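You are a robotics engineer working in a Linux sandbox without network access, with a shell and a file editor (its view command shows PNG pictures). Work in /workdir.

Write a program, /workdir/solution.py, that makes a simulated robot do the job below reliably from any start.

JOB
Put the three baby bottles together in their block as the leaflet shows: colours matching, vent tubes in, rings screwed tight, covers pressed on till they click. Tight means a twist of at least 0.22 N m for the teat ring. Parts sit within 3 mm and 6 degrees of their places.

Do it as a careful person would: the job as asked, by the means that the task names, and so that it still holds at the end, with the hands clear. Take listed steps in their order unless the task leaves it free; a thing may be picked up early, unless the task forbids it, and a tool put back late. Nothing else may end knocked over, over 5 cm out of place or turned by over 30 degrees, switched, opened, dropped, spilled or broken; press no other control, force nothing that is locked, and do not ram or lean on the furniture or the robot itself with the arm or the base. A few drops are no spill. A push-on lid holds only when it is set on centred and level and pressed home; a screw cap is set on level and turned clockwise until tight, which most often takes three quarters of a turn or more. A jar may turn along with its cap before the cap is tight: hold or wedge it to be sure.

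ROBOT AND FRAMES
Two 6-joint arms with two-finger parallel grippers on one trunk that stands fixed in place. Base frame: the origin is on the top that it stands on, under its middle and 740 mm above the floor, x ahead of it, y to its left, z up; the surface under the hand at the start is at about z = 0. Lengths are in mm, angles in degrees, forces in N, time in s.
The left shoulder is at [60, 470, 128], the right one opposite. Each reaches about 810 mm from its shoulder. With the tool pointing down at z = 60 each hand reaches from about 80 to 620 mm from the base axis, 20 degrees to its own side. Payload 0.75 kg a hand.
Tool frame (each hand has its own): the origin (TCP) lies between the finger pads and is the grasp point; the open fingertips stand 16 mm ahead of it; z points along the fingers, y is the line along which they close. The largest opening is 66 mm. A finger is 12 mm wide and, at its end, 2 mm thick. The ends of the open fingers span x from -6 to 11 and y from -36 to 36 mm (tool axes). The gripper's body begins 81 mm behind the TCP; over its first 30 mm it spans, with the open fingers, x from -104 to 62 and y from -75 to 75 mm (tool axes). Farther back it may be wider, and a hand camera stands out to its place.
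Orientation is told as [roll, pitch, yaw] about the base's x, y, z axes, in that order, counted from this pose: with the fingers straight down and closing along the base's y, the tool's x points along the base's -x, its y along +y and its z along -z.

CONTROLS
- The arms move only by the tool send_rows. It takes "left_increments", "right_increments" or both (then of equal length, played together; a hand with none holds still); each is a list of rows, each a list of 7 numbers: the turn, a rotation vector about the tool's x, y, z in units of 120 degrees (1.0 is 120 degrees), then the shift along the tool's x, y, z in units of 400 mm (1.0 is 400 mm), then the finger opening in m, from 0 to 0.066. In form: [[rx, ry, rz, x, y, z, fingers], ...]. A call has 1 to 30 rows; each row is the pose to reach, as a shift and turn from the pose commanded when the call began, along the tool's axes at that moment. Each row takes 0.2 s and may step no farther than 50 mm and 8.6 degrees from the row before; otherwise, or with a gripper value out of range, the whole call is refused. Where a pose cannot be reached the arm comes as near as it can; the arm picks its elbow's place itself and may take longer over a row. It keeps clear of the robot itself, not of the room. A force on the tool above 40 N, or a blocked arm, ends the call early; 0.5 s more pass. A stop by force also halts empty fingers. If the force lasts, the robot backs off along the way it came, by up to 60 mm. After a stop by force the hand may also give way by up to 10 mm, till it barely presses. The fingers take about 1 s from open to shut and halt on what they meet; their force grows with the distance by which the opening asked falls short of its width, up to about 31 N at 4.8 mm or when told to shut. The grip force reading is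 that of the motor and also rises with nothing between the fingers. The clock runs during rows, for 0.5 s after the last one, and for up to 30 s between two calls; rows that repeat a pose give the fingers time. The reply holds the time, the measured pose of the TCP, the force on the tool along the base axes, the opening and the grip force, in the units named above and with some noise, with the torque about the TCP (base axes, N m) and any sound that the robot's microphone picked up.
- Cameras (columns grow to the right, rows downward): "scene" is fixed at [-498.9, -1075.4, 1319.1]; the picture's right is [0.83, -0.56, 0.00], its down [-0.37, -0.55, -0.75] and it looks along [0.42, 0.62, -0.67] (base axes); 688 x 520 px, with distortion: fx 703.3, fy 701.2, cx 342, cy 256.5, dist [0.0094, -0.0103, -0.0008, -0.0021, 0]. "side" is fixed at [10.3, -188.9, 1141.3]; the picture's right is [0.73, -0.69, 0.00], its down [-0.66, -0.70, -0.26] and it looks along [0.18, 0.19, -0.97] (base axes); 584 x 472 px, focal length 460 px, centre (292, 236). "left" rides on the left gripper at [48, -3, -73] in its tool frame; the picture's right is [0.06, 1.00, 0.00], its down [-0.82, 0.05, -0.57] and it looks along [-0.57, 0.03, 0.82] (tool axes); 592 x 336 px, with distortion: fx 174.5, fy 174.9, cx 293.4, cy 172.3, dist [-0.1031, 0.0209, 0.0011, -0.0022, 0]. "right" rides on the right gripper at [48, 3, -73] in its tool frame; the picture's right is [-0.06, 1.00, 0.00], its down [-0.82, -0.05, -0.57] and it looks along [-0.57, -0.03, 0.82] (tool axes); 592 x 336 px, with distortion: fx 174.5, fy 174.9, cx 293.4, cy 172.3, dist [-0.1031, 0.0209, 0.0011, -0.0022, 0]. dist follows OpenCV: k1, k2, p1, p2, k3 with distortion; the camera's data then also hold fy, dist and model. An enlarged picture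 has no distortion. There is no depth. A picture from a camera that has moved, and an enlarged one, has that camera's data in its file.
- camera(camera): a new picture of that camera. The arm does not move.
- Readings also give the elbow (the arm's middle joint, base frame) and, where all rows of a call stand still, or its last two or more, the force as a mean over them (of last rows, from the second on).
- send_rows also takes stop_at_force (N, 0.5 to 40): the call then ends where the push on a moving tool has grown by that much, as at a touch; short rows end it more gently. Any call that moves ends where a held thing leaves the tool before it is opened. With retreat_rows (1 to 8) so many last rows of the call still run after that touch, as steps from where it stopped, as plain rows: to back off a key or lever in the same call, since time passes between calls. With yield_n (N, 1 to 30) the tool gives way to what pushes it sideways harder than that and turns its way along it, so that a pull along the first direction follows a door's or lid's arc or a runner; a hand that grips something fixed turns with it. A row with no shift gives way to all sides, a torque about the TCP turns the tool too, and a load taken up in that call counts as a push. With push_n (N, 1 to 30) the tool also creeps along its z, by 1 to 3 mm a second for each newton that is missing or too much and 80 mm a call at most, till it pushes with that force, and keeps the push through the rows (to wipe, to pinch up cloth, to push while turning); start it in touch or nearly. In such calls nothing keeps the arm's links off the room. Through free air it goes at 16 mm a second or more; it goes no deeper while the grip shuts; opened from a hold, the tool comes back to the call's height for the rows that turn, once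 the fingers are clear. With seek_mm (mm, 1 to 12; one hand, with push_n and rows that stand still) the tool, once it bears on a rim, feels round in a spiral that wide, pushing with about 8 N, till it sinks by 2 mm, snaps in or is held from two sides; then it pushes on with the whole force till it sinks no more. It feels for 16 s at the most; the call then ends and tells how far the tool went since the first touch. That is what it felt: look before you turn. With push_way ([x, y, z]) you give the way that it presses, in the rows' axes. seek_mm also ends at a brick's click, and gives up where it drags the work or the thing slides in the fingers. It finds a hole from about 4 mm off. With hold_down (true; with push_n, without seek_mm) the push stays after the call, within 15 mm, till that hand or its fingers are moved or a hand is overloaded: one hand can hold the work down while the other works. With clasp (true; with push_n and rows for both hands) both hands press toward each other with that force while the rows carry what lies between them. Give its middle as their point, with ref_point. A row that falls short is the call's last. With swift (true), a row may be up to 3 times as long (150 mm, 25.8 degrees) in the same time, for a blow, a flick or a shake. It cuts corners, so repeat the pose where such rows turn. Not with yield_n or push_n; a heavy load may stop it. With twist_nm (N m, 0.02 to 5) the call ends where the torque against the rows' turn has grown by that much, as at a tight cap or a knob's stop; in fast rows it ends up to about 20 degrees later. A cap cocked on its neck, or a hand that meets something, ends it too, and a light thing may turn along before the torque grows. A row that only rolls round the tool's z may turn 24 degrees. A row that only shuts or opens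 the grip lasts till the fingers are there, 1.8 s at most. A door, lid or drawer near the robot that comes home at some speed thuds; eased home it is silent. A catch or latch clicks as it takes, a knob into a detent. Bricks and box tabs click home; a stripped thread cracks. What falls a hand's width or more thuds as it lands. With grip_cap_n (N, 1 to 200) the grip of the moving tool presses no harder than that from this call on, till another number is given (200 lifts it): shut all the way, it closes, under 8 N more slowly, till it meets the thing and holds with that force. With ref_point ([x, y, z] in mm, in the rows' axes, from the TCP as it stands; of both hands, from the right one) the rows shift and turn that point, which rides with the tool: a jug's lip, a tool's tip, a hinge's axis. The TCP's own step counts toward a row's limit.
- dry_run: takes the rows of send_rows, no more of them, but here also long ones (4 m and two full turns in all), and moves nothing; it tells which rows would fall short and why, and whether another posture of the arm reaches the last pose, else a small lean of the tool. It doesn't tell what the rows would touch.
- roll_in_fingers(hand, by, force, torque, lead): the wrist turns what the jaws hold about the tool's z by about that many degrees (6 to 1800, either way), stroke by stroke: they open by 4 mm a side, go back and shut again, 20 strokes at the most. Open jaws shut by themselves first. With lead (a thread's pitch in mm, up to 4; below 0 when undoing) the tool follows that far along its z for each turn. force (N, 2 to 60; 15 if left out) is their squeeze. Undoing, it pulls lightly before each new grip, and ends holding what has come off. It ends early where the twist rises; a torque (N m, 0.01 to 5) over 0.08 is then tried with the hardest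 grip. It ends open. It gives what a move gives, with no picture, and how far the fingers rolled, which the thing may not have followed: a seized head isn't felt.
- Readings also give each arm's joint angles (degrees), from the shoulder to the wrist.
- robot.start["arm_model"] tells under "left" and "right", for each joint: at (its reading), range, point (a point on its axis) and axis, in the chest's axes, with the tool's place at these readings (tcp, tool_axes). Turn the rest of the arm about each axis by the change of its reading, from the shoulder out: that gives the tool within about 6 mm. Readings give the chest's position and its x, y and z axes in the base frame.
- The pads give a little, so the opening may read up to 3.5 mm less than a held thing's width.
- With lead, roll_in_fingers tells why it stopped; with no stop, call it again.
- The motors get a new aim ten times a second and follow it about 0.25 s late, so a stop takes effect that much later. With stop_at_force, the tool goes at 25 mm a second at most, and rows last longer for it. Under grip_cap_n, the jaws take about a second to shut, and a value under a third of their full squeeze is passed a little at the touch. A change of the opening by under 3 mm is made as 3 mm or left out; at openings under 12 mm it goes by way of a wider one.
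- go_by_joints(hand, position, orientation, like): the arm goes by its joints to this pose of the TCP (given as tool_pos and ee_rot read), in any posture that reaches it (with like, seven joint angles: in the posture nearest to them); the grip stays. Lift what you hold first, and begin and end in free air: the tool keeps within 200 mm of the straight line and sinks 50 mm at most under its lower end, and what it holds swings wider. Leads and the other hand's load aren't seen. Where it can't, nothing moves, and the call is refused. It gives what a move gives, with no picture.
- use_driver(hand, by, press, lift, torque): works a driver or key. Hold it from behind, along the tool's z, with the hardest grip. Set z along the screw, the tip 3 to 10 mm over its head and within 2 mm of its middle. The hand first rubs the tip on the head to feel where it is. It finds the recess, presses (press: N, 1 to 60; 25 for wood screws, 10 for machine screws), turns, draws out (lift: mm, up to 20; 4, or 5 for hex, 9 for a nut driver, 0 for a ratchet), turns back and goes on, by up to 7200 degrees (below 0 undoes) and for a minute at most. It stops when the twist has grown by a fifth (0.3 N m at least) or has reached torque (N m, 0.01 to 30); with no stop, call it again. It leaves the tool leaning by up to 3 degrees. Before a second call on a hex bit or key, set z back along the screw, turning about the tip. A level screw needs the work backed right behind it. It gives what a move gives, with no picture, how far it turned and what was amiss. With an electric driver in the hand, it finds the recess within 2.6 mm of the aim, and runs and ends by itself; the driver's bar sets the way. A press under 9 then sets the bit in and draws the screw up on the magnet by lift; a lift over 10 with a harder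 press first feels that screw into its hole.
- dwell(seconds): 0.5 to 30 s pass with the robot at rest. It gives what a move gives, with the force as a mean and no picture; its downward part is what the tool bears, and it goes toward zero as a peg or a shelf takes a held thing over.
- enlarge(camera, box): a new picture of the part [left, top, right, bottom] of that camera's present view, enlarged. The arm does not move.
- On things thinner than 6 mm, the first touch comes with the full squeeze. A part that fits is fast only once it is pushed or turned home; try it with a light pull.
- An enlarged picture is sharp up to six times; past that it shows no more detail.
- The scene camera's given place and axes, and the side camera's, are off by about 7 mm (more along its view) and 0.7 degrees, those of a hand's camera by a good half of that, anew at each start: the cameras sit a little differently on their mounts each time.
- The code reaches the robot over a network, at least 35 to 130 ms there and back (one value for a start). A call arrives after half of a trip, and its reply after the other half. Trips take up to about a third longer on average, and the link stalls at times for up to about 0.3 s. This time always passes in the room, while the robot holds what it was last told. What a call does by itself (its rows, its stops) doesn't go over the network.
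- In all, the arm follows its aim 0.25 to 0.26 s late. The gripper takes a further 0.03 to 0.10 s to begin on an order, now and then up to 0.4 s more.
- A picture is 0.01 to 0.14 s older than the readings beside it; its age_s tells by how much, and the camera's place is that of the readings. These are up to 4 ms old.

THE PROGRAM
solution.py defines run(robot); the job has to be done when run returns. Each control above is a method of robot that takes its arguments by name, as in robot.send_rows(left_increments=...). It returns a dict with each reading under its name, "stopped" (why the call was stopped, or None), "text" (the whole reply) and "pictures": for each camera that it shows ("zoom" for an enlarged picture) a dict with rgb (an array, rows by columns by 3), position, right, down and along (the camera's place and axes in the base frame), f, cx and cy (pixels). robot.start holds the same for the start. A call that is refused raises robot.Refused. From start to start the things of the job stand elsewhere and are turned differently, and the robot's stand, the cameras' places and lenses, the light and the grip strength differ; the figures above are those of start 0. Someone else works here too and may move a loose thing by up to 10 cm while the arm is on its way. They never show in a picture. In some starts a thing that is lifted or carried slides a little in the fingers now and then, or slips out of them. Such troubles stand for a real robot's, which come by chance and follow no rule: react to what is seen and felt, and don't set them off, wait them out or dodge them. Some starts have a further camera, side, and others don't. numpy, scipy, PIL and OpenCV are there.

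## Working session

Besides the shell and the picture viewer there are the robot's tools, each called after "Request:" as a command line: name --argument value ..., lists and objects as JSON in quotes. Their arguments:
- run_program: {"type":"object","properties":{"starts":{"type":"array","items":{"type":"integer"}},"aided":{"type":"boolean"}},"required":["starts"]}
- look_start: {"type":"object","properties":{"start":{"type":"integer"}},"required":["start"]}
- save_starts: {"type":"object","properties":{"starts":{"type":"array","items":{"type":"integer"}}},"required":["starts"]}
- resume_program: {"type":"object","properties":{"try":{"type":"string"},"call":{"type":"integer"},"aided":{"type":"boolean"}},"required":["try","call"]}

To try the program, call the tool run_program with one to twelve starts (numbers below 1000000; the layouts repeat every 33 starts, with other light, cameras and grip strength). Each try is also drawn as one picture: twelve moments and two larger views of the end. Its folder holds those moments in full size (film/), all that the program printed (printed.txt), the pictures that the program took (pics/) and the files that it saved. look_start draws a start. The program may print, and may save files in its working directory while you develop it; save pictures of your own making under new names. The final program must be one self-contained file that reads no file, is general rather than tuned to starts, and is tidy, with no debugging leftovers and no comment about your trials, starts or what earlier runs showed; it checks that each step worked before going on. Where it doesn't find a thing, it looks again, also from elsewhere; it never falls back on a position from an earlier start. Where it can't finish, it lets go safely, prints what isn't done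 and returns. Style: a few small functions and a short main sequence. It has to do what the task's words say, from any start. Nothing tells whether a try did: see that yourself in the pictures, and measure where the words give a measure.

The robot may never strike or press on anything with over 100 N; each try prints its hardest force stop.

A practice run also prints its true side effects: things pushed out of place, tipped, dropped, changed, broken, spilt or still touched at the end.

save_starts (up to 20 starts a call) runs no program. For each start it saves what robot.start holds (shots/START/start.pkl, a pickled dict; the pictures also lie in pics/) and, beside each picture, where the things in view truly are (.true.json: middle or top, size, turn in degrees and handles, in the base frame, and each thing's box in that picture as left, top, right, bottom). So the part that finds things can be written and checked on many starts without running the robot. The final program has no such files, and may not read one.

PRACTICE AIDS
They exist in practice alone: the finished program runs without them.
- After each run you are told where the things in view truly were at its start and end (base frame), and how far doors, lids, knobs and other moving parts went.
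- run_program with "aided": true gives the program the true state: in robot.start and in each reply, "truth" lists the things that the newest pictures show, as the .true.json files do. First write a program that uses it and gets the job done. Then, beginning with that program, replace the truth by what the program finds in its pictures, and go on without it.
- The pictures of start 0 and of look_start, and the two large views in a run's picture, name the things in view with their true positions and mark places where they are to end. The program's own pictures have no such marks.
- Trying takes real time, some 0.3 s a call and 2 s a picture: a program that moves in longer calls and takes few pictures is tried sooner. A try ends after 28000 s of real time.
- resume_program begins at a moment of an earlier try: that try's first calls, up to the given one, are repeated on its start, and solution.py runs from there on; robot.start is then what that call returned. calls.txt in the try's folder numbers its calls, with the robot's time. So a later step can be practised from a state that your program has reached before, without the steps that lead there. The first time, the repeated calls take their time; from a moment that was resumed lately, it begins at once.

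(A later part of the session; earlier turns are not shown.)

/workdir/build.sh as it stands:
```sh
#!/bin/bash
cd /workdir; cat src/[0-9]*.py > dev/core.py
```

```bash
cd /workdir; ls runs | tail -8; ls runs/*056* ; cat lg.sh; cat dev/t79.py; diff <(cat keep/v5.py) <(./build.sh; cat dev/core.py)
```

```text
054_start687
054_start690
056_start671
056_start681
056_start84
057_start671
057_start681
057_start84
runs/056_start671:
calls.txt
ck0.pkl
ck1.pkl
ck2.pkl
ck3.pkl
ck4.pkl
ck5.pkl
ck6.pkl
ck7.pkl
ck8.pkl
ck9.pkl
film.png
log.txt
o0003.jpg
o0004.jpg
o0005.jpg
o0007.jpg
o0008.jpg
o0009.jpg
o0011.jpg
o0012.jpg
o0013.jpg
o0015.jpg
o0016.jpg
o0017.jpg
o0019.jpg
o0020.jpg
o0021.jpg
o0024.jpg
o0025.jpg
o0026.jpg
o0028.jpg
o0029.jpg
o0030.jpg
o0032.jpg
o0033.jpg
o0034.jpg
o0036.jpg
o0037.jpg
o0038.jpg
o0040.jpg
o0041.jpg
o0042.jpg
o0046.jpg
o0047.jpg
o0048.jpg
o0053.jpg
o0054.jpg
o0055.jpg
o0059.jpg
o0061.jpg
o0065.jpg
o0067.jpg
o0069.jpg
o0072.jpg
o0075.jpg
o0079.jpg
o0082.jpg
o0084.jpg
o0086.jpg
o0090.jpg
o0093.jpg
o0095.jpg
o0098.jpg
o0104.jpg
o0107.jpg
o0109.jpg
o0111.jpg
o0115.jpg
o0117.jpg
o0119.jpg
o0122.jpg
o0128.jpg
o0131.jpg
o0133.jpg
o0135.jpg
o0139.jpg
o0141.jpg
o0143.jpg
o0146.jpg
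o0151.jpg
o0153.jpg
o0155.jpg
o0159.jpg
o0161.jpg
o0163.jpg
o0166.jpg
o0169.jpg
o0172.jpg
o0174.jpg
o0178.jpg
o0181.jpg
o0183.jpg
o0186.jpg
o0189.jpg
o0192.jpg
o0194.jpg
o0198.jpg
o0201.jpg
o0203.jpg
o0206.jpg
o0211.jpg
o0214.jpg
o0217.jpg
o0219.jpg
o0230.jpg
o0240.jpg
o0249.jpg
o0258.jpg
o0267.jpg
o0275.jpg
o0285.jpg
o0298.jpg
o0303.jpg
o0306.jpg
o0308.jpg
o0312.jpg
o0314.jpg
o0316.jpg
o0319.jpg
o0324.jpg
o0327.jpg
o0330.jpg
o0333.jpg
o0335.jpg
o0346.jpg
o0361.jpg
o0370.jpg
o0379.jpg
o0387.jpg
o0396.jpg
o0401.jpg
o0404.jpg
o0406.jpg
o0410.jpg
o0412.jpg
o0414.jpg
o0417.jpg
o0421.jpg
o0423.jpg
o0425.jpg
o0427.jpg
o0429.jpg
o0431.jpg
o0434.jpg
o0436.jpg
o0440.jpg
o0442.jpg
o0445.jpg
o0451.jpg
o0454.jpg
o0457.jpg
o0459.jpg
o0470.jpg
o0482.jpg
o0493.jpg
o0502.jpg
o0510.jpg
o0519.jpg
o0522.jpg
printed.txt
rec.pkl
solution.py

runs/056_start681:
calls.txt
ck0.pkl
ck1.pkl
ck2.pkl
ck3.pkl
ck4.pkl
ck5.pkl
ck6.pkl
ck7.pkl
ck8.pkl
ck9.pkl
film.png
log.txt
o0003.jpg
o0004.jpg
o0005.jpg
o0007.jpg
o0008.jpg
o0009.jpg
o0011.jpg
o0012.jpg
o0013.jpg
o0015.jpg
o0016.jpg
o0017.jpg
o0019.jpg
o0020.jpg
o0021.jpg
o0024.jpg
o0025.jpg
o0026.jpg
o0028.jpg
o0029.jpg
o0030.jpg
o0032.jpg
o0033.jpg
o0034.jpg
o0036.jpg
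o0037.jpg
o0038.jpg
o0040.jpg
o0041.jpg
o0042.jpg
o0046.jpg
o0047.jpg
o0048.jpg
o0053.jpg
o0054.jpg
o0055.jpg
o0059.jpg
o0061.jpg
o0065.jpg
o0067.jpg
o0069.jpg
o0072.jpg
o0074.jpg
o0076.jpg
o0080.jpg
o0082.jpg
o0084.jpg
o0086.jpg
o0088.jpg
o0090.jpg
o0092.jpg
o0094.jpg
o0096.jpg
o0098.jpg
o0100.jpg
o0104.jpg
o0106.jpg
o0109.jpg
o0113.jpg
o0116.jpg
o0119.jpg
o0121.jpg
o0123.jpg
o0127.jpg
o0129.jpg
o0131.jpg
o0134.jpg
o0138.jpg
o0141.jpg
o0143.jpg
o0145.jpg
o0149.jpg
o0152.jpg
o0154.jpg
o0157.jpg
o0160.jpg
o0163.jpg
o0165.jpg
o0168.jpg
o0171.jpg
o0173.jpg
o0177.jpg
o0180.jpg
o0182.jpg
o0185.jpg
o0188.jpg
o0190.jpg
o0192.jpg
o0196.jpg
o0198.jpg
o0200.jpg
o0203.jpg
o0208.jpg
o0210.jpg
o0212.jpg
o0216.jpg
o0218.jpg
o0220.jpg
o0224.jpg
o0226.jpg
o0228.jpg
o0232.jpg
o0234.jpg
o0236.jpg
o0239.jpg
o0243.jpg
o0246.jpg
o0251.jpg
o0252.jpg
o0253.jpg
o0255.jpg
o0256.jpg
o0257.jpg
o0259.jpg
o0261.jpg
o0265.jpg
o0267.jpg
o0269.jpg
o0272.jpg
o0274.jpg
o0276.jpg
o0278.jpg
o0281.jpg
o0283.jpg
o0286.jpg
o0289.jpg
o0292.jpg
o0294.jpg
o0314.jpg
o0324.jpg
o0331.jpg
o0342.jpg
o0351.jpg
o0359.jpg
o0369.jpg
o0381.jpg
o0390.jpg
o0395.jpg
o0398.jpg
o0400.jpg
o0404.jpg
o0406.jpg
o0408.jpg
o0411.jpg
o0416.jpg
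o0419.jpg
o0422.jpg
o0424.jpg
o0426.jpg
o0428.jpg
o0436.jpg
o0445.jpg
o0464.jpg
o0472.jpg
o0481.jpg
o0494.jpg
o0503.jpg
o0516.jpg
o0523.jpg
o0545.jpg
o0547.jpg
o0567.jpg
o0582.jpg
o0591.jpg
o0605.jpg
o0614.jpg
o0626.jpg
o0635.jpg
o0643.jpg
o0656.jpg
o0665.jpg
o0670.jpg
o0672.jpg
o0674.jpg
o0678.jpg
o0680.jpg
o0682.jpg
o0685.jpg
o0689.jpg
o0692.jpg
o0695.jpg
o0697.jpg
o0711.jpg
o0722.jpg
o0734.jpg
o0749.jpg
o0759.jpg
o0768.jpg
o0778.jpg
o0783.jpg
printed.txt
rec.pkl
solution.py

runs/056_start84:
calls.txt
ck0.pkl
ck1.pkl
ck2.pkl
film.png
log.txt
o0003.jpg
o0004.jpg
o0005.jpg
o0007.jpg
o0008.jpg
o0009.jpg
o0011.jpg
o0012.jpg
o0013.jpg
o0015.jpg
o0016.jpg
o0017.jpg
o0019.jpg
o0020.jpg
o0021.jpg
o0024.jpg
o0025.jpg
o0026.jpg
o0028.jpg
o0029.jpg
o0030.jpg
o0034.jpg
o0035.jpg
o0036.jpg
o0041.jpg
o0042.jpg
o0043.jpg
o0045.jpg
o0046.jpg
o0047.jpg
o0051.jpg
o0053.jpg
o0057.jpg
o0059.jpg
o0061.jpg
o0064.jpg
o0066.jpg
o0068.jpg
o0070.jpg
o0073.jpg
o0076.jpg
o0079.jpg
o0081.jpg
o0083.jpg
o0087.jpg
o0089.jpg
o0091.jpg
o0094.jpg
o0097.jpg
o0100.jpg
o0103.jpg
o0105.jpg
o0107.jpg
o0115.jpg
o0116.jpg
o0117.jpg
o0119.jpg
o0120.jpg
o0121.jpg
o0124.jpg
o0125.jpg
o0126.jpg
o0128.jpg
o0129.jpg
o0130.jpg
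o0135.jpg
o0136.jpg
o0137.jpg
o0139.jpg
o0140.jpg
o0141.jpg
o0146.jpg
o0147.jpg
o0148.jpg
o0154.jpg
o0155.jpg
o0156.jpg
o0158.jpg
o0159.jpg
o0160.jpg
o0165.jpg
o0166.jpg
o0167.jpg
o0172.jpg
o0173.jpg
o0174.jpg
o0176.jpg
o0177.jpg
o0178.jpg
o0183.jpg
o0184.jpg
o0185.jpg
o0191.jpg
o0192.jpg
o0193.jpg
o0195.jpg
o0196.jpg
o0197.jpg
o0202.jpg
o0203.jpg
o0204.jpg
o0209.jpg
o0210.jpg
o0211.jpg
o0213.jpg
o0214.jpg
o0215.jpg
o0220.jpg
o0221.jpg
o0222.jpg
printed.txt
rec.pkl
solution.py
#!/bin/bash
# lg.sh run from to [width]
awk -v a=$2 -v b=$3 '{n=substr($1,2)+0} n>=a&&n<=b' /workdir/runs/$1/log.txt | grep -v '> travel\|> check_load\|> sight' | sed 's/  */ /g; s/\[ /[/g; s/ \]/]/g' | cut -d' ' -f1,3- | cut -c1-${4:-260}
"""drift of the hand against the ring from stroke to stroke, in the tool's axes"""
import pickle,sys,numpy as np
sys.path.insert(0,'/workdir/dev')
from core import *
for run in sys.argv[1:]:
    s,rec,ev=pickle.load(open('/workdir/runs/%s/rec.pkl'%run,'rb')); out=[]; last=-99
    for i,(nm,k,r) in enumerate(rec):
        if nm=='send_rows' and k.get('grip_cap_n')==200:
            side='left' if 'left_increments' in k else 'right'; T=euler_pose(r[side+'_tool_pos'],r[side+'_ee_rot']); gap=r[side+'_finger_gap']
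            L=[u for u in r.get('truth') or [] if u['name']=='teat ring' and u['centre'][2]>120 and np.hypot(*(np.array(u['centre'])-T[:3,3])[:2])<30]
            if not L or T[2,3]<115 or tilt(T@DOWN)>30: continue
            off=carry(inv(T),L[0]['centre'])
            if i-last>25: out.append('\n  #%d t%.0f'%(i+1,tilt(T@DOWN))); off0=off
            out.append('%+.0f,%+.0f,%+.0f g%.0f'%(*(off-off0),gap)); last=i
    print(run,' | '.join(out))
1626c1626
<         if 39 < arm.gap < 45.5:
---
>         if 39.5 < arm.gap < 43.4:
1634,1635c1634,1639
< def stroke(arm, held, angle, twist=None, aside=0):
<     """Turns a ring once, pushing its bottle into the pocket, and goes back. Tells whether it resisted the twist."""
---
> def stroke(scene, arm, ring, held, stance, angle, twist=None, aside=0):
>     """Turns a ring once, pushing its bottle into the pocket, then goes back and centres the hand on it anew.
> 
>     The stance is the stroke's first tool pose, about the ring's place. Tells whether the ring resisted the twist.
>     """
>     force, pace = (34, 2) if twist else (18, 7)
1637d1640
<     start, (force, pace) = arm.tool.pose(), (34, 2) if twist else (18, 7)
1645,1647c1648,1651
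<     start[2, 3] = arm.tool.place()[2] + .5
<     arm.fly(arm.joints(swing(start, held, 0 if stopped and twist else angle, 20)[::-1]))
<     arm.home_in(start, PINCH, 1.6)
---
>     arm.fly(arm.joints(swing(shifted(stance, ring.place()), held, 0 if stopped and twist else angle, 20)[::-1]))
>     scene.expect(ring, ring.parent, ring.local, [1.5, 1.5, 2, 1.5, 1.5, 1])
>     sight(scene, arm, ring)
>     arm.home_in(shifted(stance, ring.place()), PINCH, 1.3)
1655a1660
>     turn = functools.partial(stroke, scene, arm, ring, held, shifted(tool, -ring.place()))
1661c1666
<         stroke(arm, held, angle)
---
>         turn(angle)
1663c1668
<         if stroke(arm, held, min(span, 50), SEATED_TWIST):
---
>         if turn(min(span, 50), SEATED_TWIST):
1667c1672
<         withstood += withstood < 2 and stroke(arm, held, 36, twist, aside)
---
>         withstood += withstood < 2 and turn(36, twist, aside)
```

```bash
cd /workdir; cat src/10_geom.py
```

```text
"""Put three vented baby bottles together in their block.

Lengths are in mm and angles in degrees. A pose is a 4 x 4 matrix. The hand cameras feed one Kalman
filter that holds the poses of all parts together with the errors of both arms.
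"""
import contextlib
import functools
import itertools

import cv2
import numpy as np

DEG = np.pi / 180


# ---------------------------------------------------------------- geometry

def pose(shift=(0, 0, 0), turn=(0, 0, 0)):
    """The pose with this origin and this rotation vector."""
    T = np.eye(4)
    T[:3, :3], T[:3, 3] = cv2.Rodrigues(np.multiply(turn, DEG))[0], shift
    return T


def spin(axis, angle):
    """Turns about the x, y or z axis (0, 1, 2), for one angle or an array of them."""
    angle = np.multiply(angle, DEG)
    T = np.zeros(angle.shape + (4, 4))
    i, j = (axis + 1) % 3, (axis + 2) % 3
    T[..., axis, axis] = T[..., 3, 3] = 1
    T[..., i, i] = T[..., j, j] = np.cos(angle)
    T[..., j, i], T[..., i, j] = np.sin(angle), -np.sin(angle)
    return T


def inv(T):
    return np.linalg.inv(T)


def norm(v):
    return np.sqrt(np.einsum('...i,...i', v, v))


def unit(v):
    return v / np.maximum(norm(v), 1e-9)[..., None]


def carry(T, points):
    """These points, given in the frame T (or in each of an array of frames), in the outer frame."""
    shift = T[:3, 3] if T.ndim == 2 else T[..., None, :3, 3]
    return np.asarray(points, float) @ np.swapaxes(T[..., :3, :3], -1, -2) + shift


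def shifted(T, shift):
    """T, or an array of poses, moved by this shift or array of shifts."""
    moves = np.zeros(np.shape(shift)[:-1] + (4, 4))
    moves[..., :3, 3] = shift
    return T + moves


def rotvec(T):
    return cv2.Rodrigues(np.ascontiguousarray(T[:3, :3]))[0].ravel() / DEG


def nudged(T, step):
    """T shifted by step[:3] and turned about its own origin by step[3:], along the outer axes."""
    moved = pose(turn=step[3:]) @ T
    moved[:3, 3] = T[:3, 3] + step[:3]
    return moved


def step_between(A, B):
    return np.r_[B[:3, 3] - A[:3, 3], rotvec(B[:3, :3] @ A[:3, :3].T)]


def lever(point):
    """Takes a small motion about the base origin to the same motion about this point."""
    x, y, z = np.multiply(point, DEG)
    M = np.eye(6)
    M[:3, 3:] = [[0, z, -y], [-z, 0, x], [y, -x, 0]]
    return M


def aligned(T, axis):
    """T turned about its origin, the shortest way, till its z lies along the axis."""
    across = np.cross(T[:3, 2], axis)
    angle = np.arctan2(norm(across), T[:3, 2] @ axis) / DEG
    return nudged(T, np.r_[0, 0, 0, unit(across) * angle])


def like(T, goal):
    """T moved to the goal's origin and turned, the shortest way, onto the goal's z axis."""
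    return shifted(aligned(T, goal[:3, 2]), goal[:3, 3] - T[:3, 3])


def tilt(T):
    return np.arccos(np.clip(T[2, 2], -1, 1)) / DEG


def bell(value, width):
    return np.exp(-(value / width) ** 2 / 2)


def circle(radius, z, count=48, x=0):
    a = np.linspace(0, 2 * np.pi, count, endpoint=False)
    return np.c_[x + radius * np.cos(a), radius * np.sin(a), np.full(count, z)]


# ---------------------------------------------------------------- kinematics

UP, LEVEL = np.array([(0., 0, 1), (1, 1, 0)])
DOWN = np.diag([-1., 1, -1, 1])
UPPER_ARM, FOREARM, HAND = (59.55, 0, 300), 300, 199.7
LINKS = [(np.eye(4), 2), (np.eye(4), 1), (pose(UPPER_ARM, (0, -90, 0)), 1),
         (pose((FOREARM, 0, 0)), 0), (np.eye(4), 1), (np.eye(4), 0)]
TOOL = spin(1, -90) @ DOWN @ pose((0, 0, HAND))


def frames(q):
    """The frames of the six joints and of the tool, seen from the shoulder."""
    T, chain = np.eye(4), []
    for i, (link, axis) in enumerate(LINKS):
        T = T @ link @ spin(axis, q[..., i])
        chain.append(T)
    return chain + [T @ TOOL]


def joints_for(T):
    """The joint angles for tool poses seen from the shoulder; NaN where they are out of reach."""
    x, y, z = np.moveaxis(T[..., :3, 3] - HAND * T[..., :3, 2], -1, 0)
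    upper, crook = norm(UPPER_ARM), np.arctan2(UPPER_ARM[0], UPPER_ARM[2])
    cos = (x * x + y * y + z * z - upper ** 2 - FOREARM ** 2) / (2 * upper * FOREARM)
    bend = np.arccos(np.where(np.abs(cos) < 1, cos, np.nan))
    lean = np.arctan2(np.hypot(x, y), z) - np.arctan2(FOREARM * np.sin(bend), upper + FOREARM * cos)
    q = np.array([np.arctan2(y, x), lean - crook, bend + crook]) / DEG
    M = spin(1, 90 - q[1] - q[2]) @ spin(2, -q[0]) @ T @ inv(TOOL)
    wrist = np.array([np.arctan2(M[..., 1, 0], -M[..., 2, 0]), np.arccos(np.clip(M[..., 0, 0], -1, 1)),
                      np.arctan2(M[..., 0, 1], M[..., 0, 2])]) / DEG
    return np.moveaxis(np.concatenate([q, wrist]), 0, -1)


def joint_axes(q):
    """A point on each joint's axis and its direction, seen from the shoulder."""
    chain = frames(q)
    return (np.array([T[:3, 3] for T in chain[:6]]),
            np.array([T[:3, axis] for T, (_, axis) in zip(chain, LINKS)]))


def gravity_load(q):
    """How strongly the hand's weight turns each joint."""
    points, axes = joint_axes(q)
    return (np.cross(carry(frames(q)[6], (0, 0, -130)) - points, -UP) * axes).sum(1) / 300


# ---------------------------------------------------------------- Kalman filter

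class Belief:
    """The joint uncertainty of all estimated poses."""
    SIZE = 162

    def __init__(self):
        self.cov, self.nodes, self.used = np.zeros((self.SIZE, self.SIZE)), [], 0

    def enter(self, node, count):
        self.nodes.append(node)
        self.used += count
        return np.arange(self.used - count, self.used)

    def forget(self, slot, sigma, keep=0.0):
        """Lets these unknowns drift toward the given spread; with keep=0 they start afresh."""
        self.cov[slot] *= keep
        self.cov[:, slot] *= keep
        self.cov[slot, slot] += np.square(sigma) * (1 - keep ** 2)

    def loosen(self, slot, sigma):
        self.cov[slot, slot] += np.square(sigma)

    def spread(self, node, viewer=None):
        """The covariance of a node's pose, as seen from the viewer or else from the base."""
        rows = node.rows(viewer)
        return rows @ self.cov @ rows.T

    def surprise(self, node, viewer, seen, root):
        """By how many standard deviations a sighting differs from what is believed."""
        rows, miss = root @ node.rows(viewer), root @ step_between(node.pose(), viewer.pose() @ seen)
        return np.sqrt(miss @ inv(rows @ self.cov @ rows.T + np.eye(6)) @ miss)

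    def observe(self, node, viewer, seen, root):
        """Takes in that the viewer saw the node at the pose `seen`; root' root is the information."""
        total = np.zeros(self.SIZE)
        for _ in range(3):
            rows = root @ node.rows(viewer)
            miss = root @ step_between(node.pose(), viewer.pose() @ seen) + rows @ total
            shared = self.cov @ rows.T
            gain = shared @ inv(rows @ shared + np.eye(6))
            step = gain @ miss - total
            total += step
            for each in self.nodes:
                each.nudge(step[each.slot])
        self.cov -= gain @ shared.T
        self.cov = (self.cov + self.cov.T) / 2


class Node:
    """An estimated pose that rides on a parent node, or on the base if it has none."""

    def __init__(self, belief, parent, local, sigma):
        self.belief, self.slot = belief, belief.enter(self, len(sigma))
        self.attach(parent, local, sigma)

    def attach(self, parent, local, sigma):
        self.parent, self.local = parent, local
        self.belief.forget(self.slot, sigma)

    def outer(self):
        return self.parent.pose() if self.parent else np.eye(4)

    def pose(self):
        return self.outer() @ self.local

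    def place(self):
        return self.pose()[:3, 3]

    def nudge(self, step):
        self.local = nudged(self.local, step)

    def own_motions(self):
        return lever(-self.place()) @ np.kron(np.eye(2), self.outer()[:3, :3])

    def motions(self):
        """How each unknown moves this node, about the base origin."""
        J = self.parent.motions() if self.parent else np.zeros((6, Belief.SIZE))
        J[:, self.slot] = self.own_motions()
        return J

    def rows(self, viewer):
        return lever(self.place()) @ (self.motions() - (viewer.motions() if viewer else 0))


class Thing(Node):
    """Something that the cameras look for.

    Its credit grows with each sighting; at 0 its place is unknown. Its play is how a bump can move it.
    It is elusive if it was seen once and a look round the table has not found it again.
    A part belongs on a seat, which is a pose in the frame of its holder. Its patience is how often
    the hand feels for that seat before it looks anew.
    """

    def __init__(self, belief, kind, colour, parent=None, sigma=np.zeros(6)):
        super().__init__(belief, parent, np.eye(4), sigma)
        self.kind, self.colour, self.convincing = kind, colour, CONVINCING.get(kind)
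        self.credit, self.seen_from, self.play = 0, np.zeros(3), np.zeros(6)
        self.shown, self.seen, self.elusive, self.handled, self.fitted = 0, False, False, False, False
        self.holder, self.seat, self.patience, self.turned = None, None, 11, 0

    def known(self):
        return self.credit > 0 and (not isinstance(self.parent, Thing) or self.parent.known())

    def perched(self):
        """Whether this is a ring or a cover that only rests on its holder as yet."""
        return self.kind in ('ring', 'cover') and isinstance(self.parent, Thing) and not (self.fitted or self.turned)

    def rides_on(self, other):
        return isinstance(self.parent, Thing) and (self.parent is other or self.parent.rides_on(other))


class Linkage(Node):
    """An arm's joints, each with an unknown offset and an unknown sag under its load."""

    def __init__(self, belief, shoulder):
        super().__init__(belief, shoulder, np.eye(4), [.8, .8, .8, 1.8, 1.8, 2, 0, .4, .6, .5, .5, 0])
        self.errors = np.zeros(12)

    def read(self, q, tool):
        self.q, self.load = q, gravity_load(q)
        self.rest = inv(frames(q)[6]) @ tool
        self.nudge(0)

    def error(self, load):
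        return self.errors[:6] + self.errors[6:] * load

    def nudge(self, step):
        self.errors += step
        self.true_q = self.q + self.error(self.load)
        self.local = frames(self.true_q)[6] @ self.rest

    def own_motions(self):
        points, axes = joint_axes(self.true_q)
        points, axes = carry(self.outer(), points), axes @ self.outer()[:3, :3].T
        J = np.c_[np.cross(points, axes) * DEG, axes].T
        return np.c_[J, J * self.load]
```

```bash
cd /workdir; ./lg.sh 056_start681 416 560 200
```

```text
#416 look r -bottleP 0.75 v0.2 s0.7 [94.4 0.3 8.3] ax[0.2 0.] e[-2 -1 0] t0/0; ringP 0.77 v0.8 s0.3 [3.8 -0. 18.1] ax[-10.7 0.] e[-3 -2 -1] t0/1; -tube1 0.00 v0.0 s0.0 [-2.2 -0.5 41.3] ax[0. -0.] e[-2
#417 . r16 p[377.8 -0.7 133.2] F[7 8 2] Tz-0.02 gap47.6 
#417 at [-0.3 -0.4 0.4] lead [1.4 -1.6]
#418 . r15 p[378.1 -1.1 132.1] F[7 9 3] Tz-0.01 gap47.6 
#418 at [-0.1 -0.7 -0.7] lead [1.4 -1.6]
#419 look r -bottleP 0.66 v0.3 s0.3 [94.3 0.3 8.3] ax[0.2 0.] e[-3 -2 0] t0/0; ringP 0.75 v0.8 s0.3 [3.8 -0. 17.9] ax[-11. 0.1] e[-2 -3 -1] t1/0; -tube1 0.00 v0.0 s0.0 [-2.2 -0.5 41.3] ax[0. -0.] e[-1
#419 LOWER ringP [] True
#419 > let_go right bottleP
#420 . r1 p[378.4 -0.8 132.2] F[3 5 0] Tz-0.01 gap63.6 
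#421 . r12 p[377.1 -12.7 192.6] F[-5 -8 -5] Tz0.00 gap63.6 
#422 look r -bottleP 0.67 v0.2 s0.5 [94.3 0.2 8.3] ax[0.2 -0.] e[-3 -2 0] t0/0; ringP 0.85 v1.0 s0.5 [-0.3 0.7 105.3] ax[0. 0.3] e[-3 -3 0] t0/0; -tube1 0.00 v0.0 s0.0 [-2.2 -0.5 41.3] ax[0. -0.] e[-1
#422 > reach_for right ringP [379.6 -11.9 144.2]t8 58
#423 . r16 p[379.4 -10.7 212.3] F[-4 -5 -1] Tz0.00 gap58.4 
#424 look r -bottleP 0.73 v0.2 s0.3 [94.2 0.2 8.3] ax[0.2 -0.] e[-3 -2 0] t0/0; ringP 0.79 v1.0 s0.5 [-0.3 0.6 105.5] ax[-0. 0.] e[-2 -2 0] t0/0; -tube1 0.00 v0.0 s0.0 [-2.2 -0.5 41.3] ax[0. -0.] e[-1
#425 . r10 p[381.5 -8.6 203.9] F[-5 -7 -5] Tz-0.02 gap58.4 
#426 look r -bottleP 0.78 v0.2 s0.4 [94.2 0.2 8.3] ax[0.2 -0.] e[-2 -2 0] t0/0; ringP 0.80 v1.0 s0.6 [-0.2 0.6 105.5] ax[-0. 0.] e[-2 -2 0] t0/0; -tube1 0.00 v0.0 s0.0 [-2.2 -0.5 41.3] ax[0. -0.] e[-1
#427 . r11 p[379. -4.3 163.5] F[-5 -7 -4] Tz-0.03 gap58.4 
#428 look r -bottleP 0.81 v0.2 s0.2 [94.2 0.2 8.3] ax[0.2 -0.] e[-2 -2 0] t0/0; ringP 0.80 v1.0 s0.8 [-0.3 0.6 105.5] ax[-0. 0.] e[-2 -2 0] t0/0; -tube1 0.00 v0.0 s0.0 [-2.2 -0.5 41.3] ax[0. -0.] e[-1
#429 . r10 p[379.3 -1.3 142.9] F[8 12 2] Tz0.03 gap58.4 
#429 home [0.9 -2.5 19.1] -> [1.2 0.6 -1.5]
#429 > stroke right ringP [-1.3 0. 31.]t8 [0.4 -1.3 31.]t8
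#430 . r1 p[379.7 -2.2 142.7] F[4 4 0] Tz0.06 gap41.8 {'grip_cap_n': 200} 
#431 . r3 p[379. -3. 142.3] F[2 5 17] Tz0.03 gap41.8 
#432 . r18 p[374.6 -1. 142.4] F[-4 -7 11] Tz0.19 gap41.8 
#433 . r3 p[374.6 -1.2 143.] F[-2 -3 1] Tz-0.07 gap41.8 
#434 . r1 p[374.7 -1.1 143.1] F[-3 -4 -2] Tz-0.02 gap57.8 
#435 . r28 p[377.5 -2.1 142.6] F[-5 -7 -5] Tz-0.05 gap57.8 
#436 look r -bottleP 0.74 v0.2 s1.4 [94.2 0.1 8.3] ax[0.2 -0.] e[-1 0 0] t0/0; ringP 0.76 v1.0 s1.0 [-1.5 1.7 103.8] ax[0.5 0.2] e[-2 -2 -1] t0/0; -tube1 0.00 v0.0 s0.0 [-2.2 -0.5 41.3] ax[0. -0.] e[0
#437 . r10 p[377. -2.2 141.5] F[9 14 2] Tz-0.04 gap57.8 
#438 . r10 p[377.1 -4.9 141.3] F[-3 -5 -5] Tz0.02 gap57.8 
#438 home [-0.1 1.6 -0.1] -> [-0.6 -1.2 -1.4]
#438 < False
#438 > stroke right ringP [-1.3 0. 31.]t8 [0.4 -1.3 31.]t8
#439 . r1 p[377.3 -4.5 142.9] F[-3 -4 0] Tz-0.09 gap40.4 {'grip_cap_n': 200} 
#440 . r3 p[378.3 -5.3 142.4] F[-2 -4 9] Tz0.01 gap40.4 
#441 . r18 p[374.5 -2.2 142.5] F[-3 -4 11] Tz0.20 gap40.6 
#442 . r3 p[374.5 -2.1 142.9] F[4 8 2] Tz-0.03 gap40.4 
#443 . r1 p[374.8 -1.7 143.] F[5 9 2] Tz-0.01 gap57.6 
#444 . r28 p[378.4 -3.7 143.2] F[-4 -6 -2] Tz-0.02 gap57.6 
#445 look r -bottleP 0.80 v0.2 s1.8 [94.2 0.1 8.3] ax[0.2 -0.] e[-2 0 0] t0/0; ringP 0.74 v1.0 s0.5 [-2. 1.3 103.3] ax[0.4 -0.] e[-2 -2 0] t0/0; -tube1 0.00 v0.0 s0.0 [-2.2 -0.5 41.3] ax[0. -0.] e[-1 
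#445 home [-0.2 0.3 1.] -> [-0.2 0.3 1.]
#445 < False
#445 > stroke right ringP [-1.3 0. 31.]t8 [0.4 -1.3 31.]t8
#446 . r1 p[378.8 -2.2 145.8] F[9 12 6] Tz-0.06 gap30.8 {'grip_cap_n': 200} 
#447 . r1 p[378.8 -2.7 145.8] F[-1 -1 -1] Tz0.05 gap58.0 
#448 . r10 p[377.6 -3. 141.] F[-2 -2 -2] Tz0.00 gap58.0 
#449 . r1 p[378.7 -1.1 145.8] F[6 7 4] Tz-0.03 gap30.6 {'grip_cap_n': 200} 
#450 . r1 p[378.8 -1.6 145.8] F[-2 -2 -1] Tz-0.03 gap57.6 
#451 . r10 p[377.8 -2.1 139.9] F[-2 -2 -3] Tz-0.01 gap57.6 
#452 . r1 p[378.9 0.5 147.1] F[6 9 6] Tz-0.05 gap29.2 {'grip_cap_n': 200} 
#453 . r1 p[378.8 0.3 145.7] F[8 12 6] Tz-0.04 gap58.0 
#454 . r10 p[379.9 1.3 147.2] F[0 0 -1] Tz-0.02 gap58.0 
#455 . r1 p[379.5 1.1 147.4] F[-3 -4 0] Tz0.00 gap28.8 {'grip_cap_n': 200} 
#456 . r1 p[379.1 1.4 147.4] F[-1 -1 0] Tz-0.04 gap58.0 
#457 . r10 p[379.2 1.7 142.7] F[6 7 1] Tz-0.04 gap58.0 
#458 . r1 p[379.2 1.7 142.8] F[2 5 1] Tz-0.04 gap41.6 {'grip_cap_n': 200} 
#459 . r3 p[378.3 0.2 141.5] F[-5 -7 10] Tz0.00 gap41.6 
#460 . r18 p[378.5 -3. 142.1] F[-3 -6 12] Tz0.15 gap41.6 
#461 . r3 p[378.3 -3.3 142.5] F[-2 -1 -1] Tz-0.02 gap41.6 
#462 . r1 p[378.5 -3.3 142.5] F[-2 -1 -2] Tz-0.04 gap57.6 
#463 . r28 p[379.4 -2.7 143.4] F[8 12 4] Tz0.00 gap57.6 
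#464 look r -bottleP 0.73 v0.2 s0.5 [94.2 0.1 8.3] ax[0.2 -0.] e[-2 -1 0] t0/0; ringP 0.76 v1.0 s0.6 [-1.4 1.1 102.7] ax[0.4 0.2] e[-2 -2 -1] t0/0; -tube1 0.00 v0.0 s0.0 [-2.2 -0.5 41.3] ax[0. -0.] e[
#465 . r10 p[378.3 -4. 141.2] F[-6 -6 -4] Tz-0.07 gap57.6 
#465 home [1.4 0.7 1.6] -> [0.2 -0.6 -0.5]
#465 < False
#465 > stroke right ringP [-1.3 0. 31.]t8 [0.4 -1.3 31.]t8
#466 . r1 p[378.4 -3.9 141.6] F[-1 -2 -1] Tz-0.06 gap40.4 {'grip_cap_n': 200} 
#467 . r3 p[378.2 -4.7 141.2] F[3 3 15] Tz-0.04 gap40.4 
#468 . r18 p[374. -2.7 140.9] F[-3 -6 11] Tz0.14 gap40.4 
#469 . r3 p[374.4 -2. 141.1] F[8 14 6] Tz-0.11 gap40.4 
#470 . r1 p[374.9 -1.4 140.2] F[8 12 2] Tz-0.05 gap57.6 
#471 . r28 p[377.6 -3.2 147.1] F[-7 -8 -4] Tz-0.07 gap57.6 
#472 look r -bottleP 0.78 v0.2 s1.2 [94.2 0.1 8.3] ax[0.2 0.] e[-1 0 0] t0/0; ringP 0.77 v1.0 s0.6 [-1.7 1.9 101.9] ax[0.3 -0.3] e[-2 -2 -1] t1/0; -tube1 0.00 v0.0 s0.0 [-2.2 -0.5 41.3] ax[0. -0.] e[-
#473 . r10 p[378.6 -2.6 142.3] F[6 7 2] Tz-0.05 gap57.6 
#474 . r10 p[377.9 -4.5 140.8] F[0 -2 -2] Tz0.02 gap57.6 
#474 home [0. 0.8 6.2] -> [0.2 -0.5 -0.1]
#474 < False
#474 > stroke right ringP [-1.3 0. 31.]t8 [0.4 -1.3 31.]t8
#475 . r1 p[377.1 -4.9 143.5] F[-9 -11 -4] Tz0.03 gap40.4 {'grip_cap_n': 200} 
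#476 . r3 p[377.8 -7. 140.2] F[-2 -5 10] Tz0.02 gap40.4 
#477 . r18 p[372.1 -3. 139.9] F[-4 -4 11] Tz0.19 gap40.6 
#478 . r3 p[372. -3.1 140.3] F[-4 -8 -4] Tz-0.05 gap40.4 
#479 . r1 p[371.4 -3. 140.4] F[0 -1 -2] Tz-0.05 gap57.6 
#480 . r28 p[377. -3.3 139.8] F[8 10 3] Tz-0.07 gap57.6 
#481 look r -bottleP 0.76 v0.2 s1.6 [94.2 0.1 8.3] ax[0.2 0.] e[-1 0 0] t0/0; ringP 0.74 v1.0 s0.7 [-1.6 2.2 100.7] ax[0.2 0.3] e[-2 -2 -1] t0/0; -tube1 0.00 v0.0 s0.0 [-2.2 -0.5 41.3] ax[0. -0.] e[1 
#481 home [-0.2 0.9 0.1] -> [-0.2 0.9 0.1]
#481 < False
#481 > stroke right ringP [-1.3 0. 31.]t8 [0.4 -1.3 31.]t8
#482 . r1 p[377.5 -3.3 143.] F[8 12 7] Tz-0.02 gap31.4 {'grip_cap_n': 200} 
#483 . r1 p[377.7 -3.6 142.9] F[6 8 4] Tz-0.01 gap58.4 
#484 . r10 p[377.2 -3.6 143.3] F[-3 -4 0] Tz-0.02 gap58.4 
#485 . r1 p[377.9 -3.6 143.2] F[-4 -6 0] Tz-0.01 gap31.2 {'grip_cap_n': 200} 
#486 . r1 p[378.1 -3.7 143.2] F[-1 -3 0] Tz0.03 gap58.2 
#487 . r10 p[377. -5.1 135.2] F[1 3 -2] Tz-0.01 gap58.2 
#488 . r1 p[378.2 -3.9 137.2] F[4 6 0] Tz-0.03 gap41.8 {'grip_cap_n': 200} 
#489 . r3 p[377.9 -5.1 136.8] F[6 8 18] Tz0.01 gap41.8 
#490 . r18 p[373.2 -2.3 136.9] F[-2 -2 12] Tz0.29 gap41.0 
#491 . r3 p[372. -2.8 137.8] F[-6 -9 0] Tz-0.09 gap41.0 
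#492 . r1 p[372.7 -2.1 137.7] F[-1 0 -1] Tz-0.07 gap58.0 
#493 . r28 p[377.6 -5. 136.8] F[-2 -2 -4] Tz-0.03 gap58.0 
#494 look r -bottleP 0.71 v0.2 s2.0 [94.2 0.1 8.3] ax[0.2 0.] e[-2 0 0] t0/0; ringP 0.76 v1.0 s0.4 [-2.1 1.7 100.6] ax[0.4 0.1] e[-3 -2 0] t0/0; -tube1 0.00 v0.0 s0.0 [-2.2 -0.5 41.3] ax[0. -0.] e[-1 
#495 . r10 p[378.5 -2.9 137.4] F[8 12 2] Tz0.12 gap58.0 
#496 . r10 p[378.8 -4.4 139.3] F[10 14 2] Tz-0.03 gap58.0 
#496 home [-0.5 -0.6 -2.8] -> [0.8 -0. -0.4]
#496 < False
#496 > stroke right ringP [-1.3 0. 31.]t8 [0.4 -1.3 31.]t8
#497 . r1 p[379. -4.1 138.5] F[9 12 2] Tz-0.02 gap41.6 {'grip_cap_n': 200} 
#498 . r3 p[378.2 -4.7 137.9] F[1 2 13] Tz-0.02 gap41.6 
#499 . r9 p[376.8 -4.9 138.6] F[0 0 14] Tz0.37 gap41.6 
#500 . r3 p[376.8 -4.8 139.] F[0 0 0] Tz-0.03 gap41.6 
#501 . r1 p[377. -4.5 139.1] F[5 7 2] Tz-0.01 gap57.6 
#502 . r19 p[377.7 -4.7 140.3] F[-1 -3 -2] Tz-0.02 gap57.6 
#503 look r -bottleP 0.69 v0.2 s1.8 [94.2 0.1 8.3] ax[0.2 0.] e[-2 0 0] t0/0; ringP 0.78 v1.0 s0.3 [-2.4 1.3 100.6] ax[0.6 0.] e[-2 -2 0] t1/0; -tube1 0.00 v0.0 s0.0 [-2.2 -0.5 41.3] ax[0. -0.] e[-2 -
#503 home [-0.8 -0.2 0.7] -> [-0.8 -0.2 0.7]
#503 < False
#503 > stroke right ringP [-1.3 0. 31.]t8 [0.4 -1.3 31.]t8 50 0.2
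#504 . r1 p[378.6 -3.7 144.2] F[8 11 8] Tz0.06 gap28.8 {'grip_cap_n': 200} 
#505 . r1 p[378.8 -3.8 144.1] F[2 3 1] Tz0.03 gap57.6 
#506 . r10 p[377.9 -3.6 141.2] F[-6 -7 -3] Tz-0.09 gap57.6 
#507 . r1 p[378.6 -3.5 142.8] F[-5 -8 0] Tz-0.02 gap29.6 {'grip_cap_n': 200} 
#508 . r1 p[377.7 -3.8 143.] F[-7 -9 -4] Tz-0.01 gap57.6 
#509 . r10 p[378.6 -3.9 136.9] F[-1 -1 -2] Tz-0.06 gap57.6 
#510 . r1 p[378.8 -3.1 139.3] F[4 4 2] Tz0.12 gap41.6 {'grip_cap_n': 200} 
#511 . r3 p[378.6 -4.1 137.7] F[-3 -3 23] Tz-0.01 gap41.6 
#512 . r29 p[375.2 -6.6 136.3] F[2 2 29] Tz0.43 gap40.8 {'twist_nm': 0.2} 
#513 . r3 p[374.7 -7.6 137.1] F[-5 -5 0] Tz-0.02 gap40.8 
#514 . r1 p[375.1 -7.1 138.3] F[-5 -6 -4] Tz-0.04 gap58.0 
#515 . r19 p[379. -3.1 138.8] F[9 12 3] Tz-0.03 gap58.0 
#516 look r -bottleP 0.67 v0.2 s0.6 [94.2 0.1 8.2] ax[0.2 0.] e[-3 -1 0] t0/0; ringP 0.76 v1.0 s0.5 [-1.7 0.6 100.5] ax[0.5 0.1] e[-3 -3 0] t0/0; -tube1 0.00 v0.0 s0.0 [-2.2 -0.5 41.3] ax[0. -0.] e[-2
#516 home [0.3 0.5 -0.7] -> [0.3 0.5 -0.7]
#516 < False
#516 > stroke right ringP [-1.3 0. 31.]t8 [0.4 -1.3 31.]t8 50 0.2
#517 . r1 p[379.5 -3.7 138.7] F[1 1 0] Tz-0.02 gap41.2 {'grip_cap_n': 200} 
#518 . r3 p[378.2 -4.9 137.5] F[-3 -3 24] Tz0.02 gap41.2 
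#519 . r29 p[376.5 -5.1 138.5] F[5 8 29] Tz0.49 gap41.2 {'twist_nm': 0.2} 
#520 . r3 p[376.2 -5.3 139.2] F[-2 -2 0] Tz-0.11 gap41.2 
#521 . r1 p[376.2 -5.2 139.4] F[-1 -2 -3] Tz-0.04 gap58.2 
#522 . r19 p[377.5 -5.6 138.5] F[-5 -6 -3] Tz-0.05 gap58.2 
#523 look r -bottleP 0.70 v0.2 s0.8 [94.2 0.1 8.2] ax[0.2 0.] e[-3 -1 0] t0/0; ringP 0.78 v1.0 s0.3 [-1.3 1. 100.4] ax[0.5 0.1] e[-2 -2 0] t0/0; -tube1 0.00 v0.0 s0.0 [-2.2 -0.5 41.3] ax[0. -0.] e[-1 
#524 . r10 p[378.9 -1.9 138.5] F[8 12 3] Tz0.00 gap58.2 
#525 . r10 p[378.1 -3.8 143.] F[-3 -3 -2] Tz-0.01 gap58.2 
#525 home [-0.6 -2.2 -0.9] -> [0.1 -0.5 3.5]
#525 < False
#525 > stroke right ringP [-1.3 0. 31.]t8 [0.4 -1.3 31.]t8 50 0.2
#526 . r1 p[377.5 -3.5 147.9] F[-5 -8 -3] Tz-0.02 gap29.0 {'grip_cap_n': 200} 
#527 . r1 p[378.3 -2.2 148.] F[5 6 4] Tz0.00 gap58.0 
#528 . r10 p[377.3 -3.9 144.9] F[-6 -7 -4] Tz-0.02 gap58.0 
#529 . r1 p[377.7 -3.4 145.2] F[0 1 0] Tz-0.06 gap28.0 {'grip_cap_n': 200} 
#530 . r1 p[378.1 -3.2 145.4] F[-1 1 0] Tz-0.03 gap58.0 
#531 . r10 p[378.4 -3.3 140.2] F[10 13 3] Tz-0.02 gap58.0 
#532 . r1 p[377.6 -3.2 142.8] F[-2 -3 -2] Tz-0.06 gap29.6 {'grip_cap_n': 200} 
#533 . r1 p[378.1 -4.4 143.] F[-1 -1 -2] Tz-0.01 gap57.6 
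#534 . r10 p[377.9 -3.8 140.1] F[-3 -5 -3] Tz0.08 gap57.6 
#535 . r1 p[377.8 -3.9 145.6] F[-10 -13 -5] Tz-0.02 gap29.6 {'grip_cap_n': 200} 
#536 . r1 p[378. -2.8 145.9] F[0 2 2] Tz-0.11 gap57.6 
#537 . r10 p[377.8 -4.7 141.1] F[-3 -6 -5] Tz-0.03 gap57.6 
#538 . r1 p[378.1 -4.5 142.7] F[-1 0 0] Tz-0.04 gap29.6 {'grip_cap_n': 200} 
#539 . r1 p[378.3 -4.3 142.9] F[2 3 1] Tz-0.02 gap57.6 
#540 . r10 p[378.8 -3.6 138.4] F[8 11 2] Tz-0.01 gap57.6 
#540 !! TROUBLE the fingers missed a ring
#540 > recover 
#541 . r3 p[378.4 -4. 138.3] F[-2 0 -3] Tz-0.06 gap57.6 
#541 > let_go right
#542 . r1 p[378.2 -4.1 139.9] F[-3 -5 -4] Tz-0.02 gap65.6 
#543 . r12 p[380.5 -13.1 203.3] F[1 2 0] Tz-0.02 gap65.6 
#543 > fit_next ring
#543 > install ringP bottleP
#543 > reach_for right ringP [380.1 -12.8 139.1]t8 58
#544 . r15 p[381.1 -9.1 193.7] F[8 13 3] Tz-0.06 gap57.6 
#545 look r -bottleP 0.63 v0.2 s0.6 [94.2 0.1 8.3] ax[0.2 0.] e[-1 -1 0] t0/0; ringP 0.75 v1.0 s0.7 [-0.9 1.1 100.6] ax[0.1 0.2] e[-2 -2 0] t0/0; -tube1 0.00 v0.0 s0.0 [-2.2 -0.5 41.3] ax[0. -0.] e[0 
#546 . r11 p[379.7 -5.6 159.2] F[-5 -5 -4] Tz-0.02 gap57.6 
#547 look r -bottleP 0.72 v0.2 s1.3 [94.2 0.1 8.3] ax[0.2 0.] e[-2 -1 0] t0/0; ringP 0.80 v1.0 s0.3 [-0.9 1.2 100.6] ax[0.2 0.2] e[-2 -2 0] t0/0; -tube1 0.00 v0.0 s0.0 [-2.2 -0.5 41.3] ax[0. -0.] e[0 
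#548 . r10 p[378.5 -2.7 141.4] F[9 10 4] Tz0.05 gap57.6 
#548 home [1.8 -2.7 20.] -> [0.6 0.4 2.1]
#548 > stroke right ringP [-1.3 0. 31.]t8 [0.5 -1.2 31.]t8 50 0.2
#549 . r1 p[377.4 -3.9 145.7] F[-9 -12 -5] Tz0.02 gap29.2 {'grip_cap_n': 200} 
#550 . r1 p[378.6 -2.2 144.1] F[5 9 4] Tz-0.05 gap58.0 
#551 . r10 p[377.4 -4.2 147.5] F[5 8 3] Tz0.03 gap58.0 
#552 . r1 p[377.7 -3.8 147.4] F[1 4 2] Tz-0.02 gap26.8 {'grip_cap_n': 200} 
#553 . r1 p[377.3 -3.5 145.9] F[6 9 3] Tz-0.04 gap57.8 
#554 . r10 p[377. -5.2 144.2] F[-7 -7 -4] Tz-0.07 gap57.8 
#555 . r1 p[377.2 -4.9 144.6] F[-3 -4 1] Tz0.00 gap28.6 {'grip_cap_n': 200} 
#556 . r1 p[377.7 -3.9 144.7] F[5 8 2] Tz-0.02 gap57.6 
#557 . r10 p[377.7 -4. 145.] F[-2 -2 -1] Tz-0.02 gap57.6 
#558 . r1 p[377.3 -4. 145.] F[-6 -8 0] Tz-0.02 gap28.2 {'grip_cap_n': 200} 
#559 . r1 p[377.1 -3.4 145.1] F[-1 0 0] Tz-0.04 gap58.2 
#560 . r10 p[376.3 -4.2 135.1] F[-3 -4 -4] Tz-0.05 gap58.2 
```

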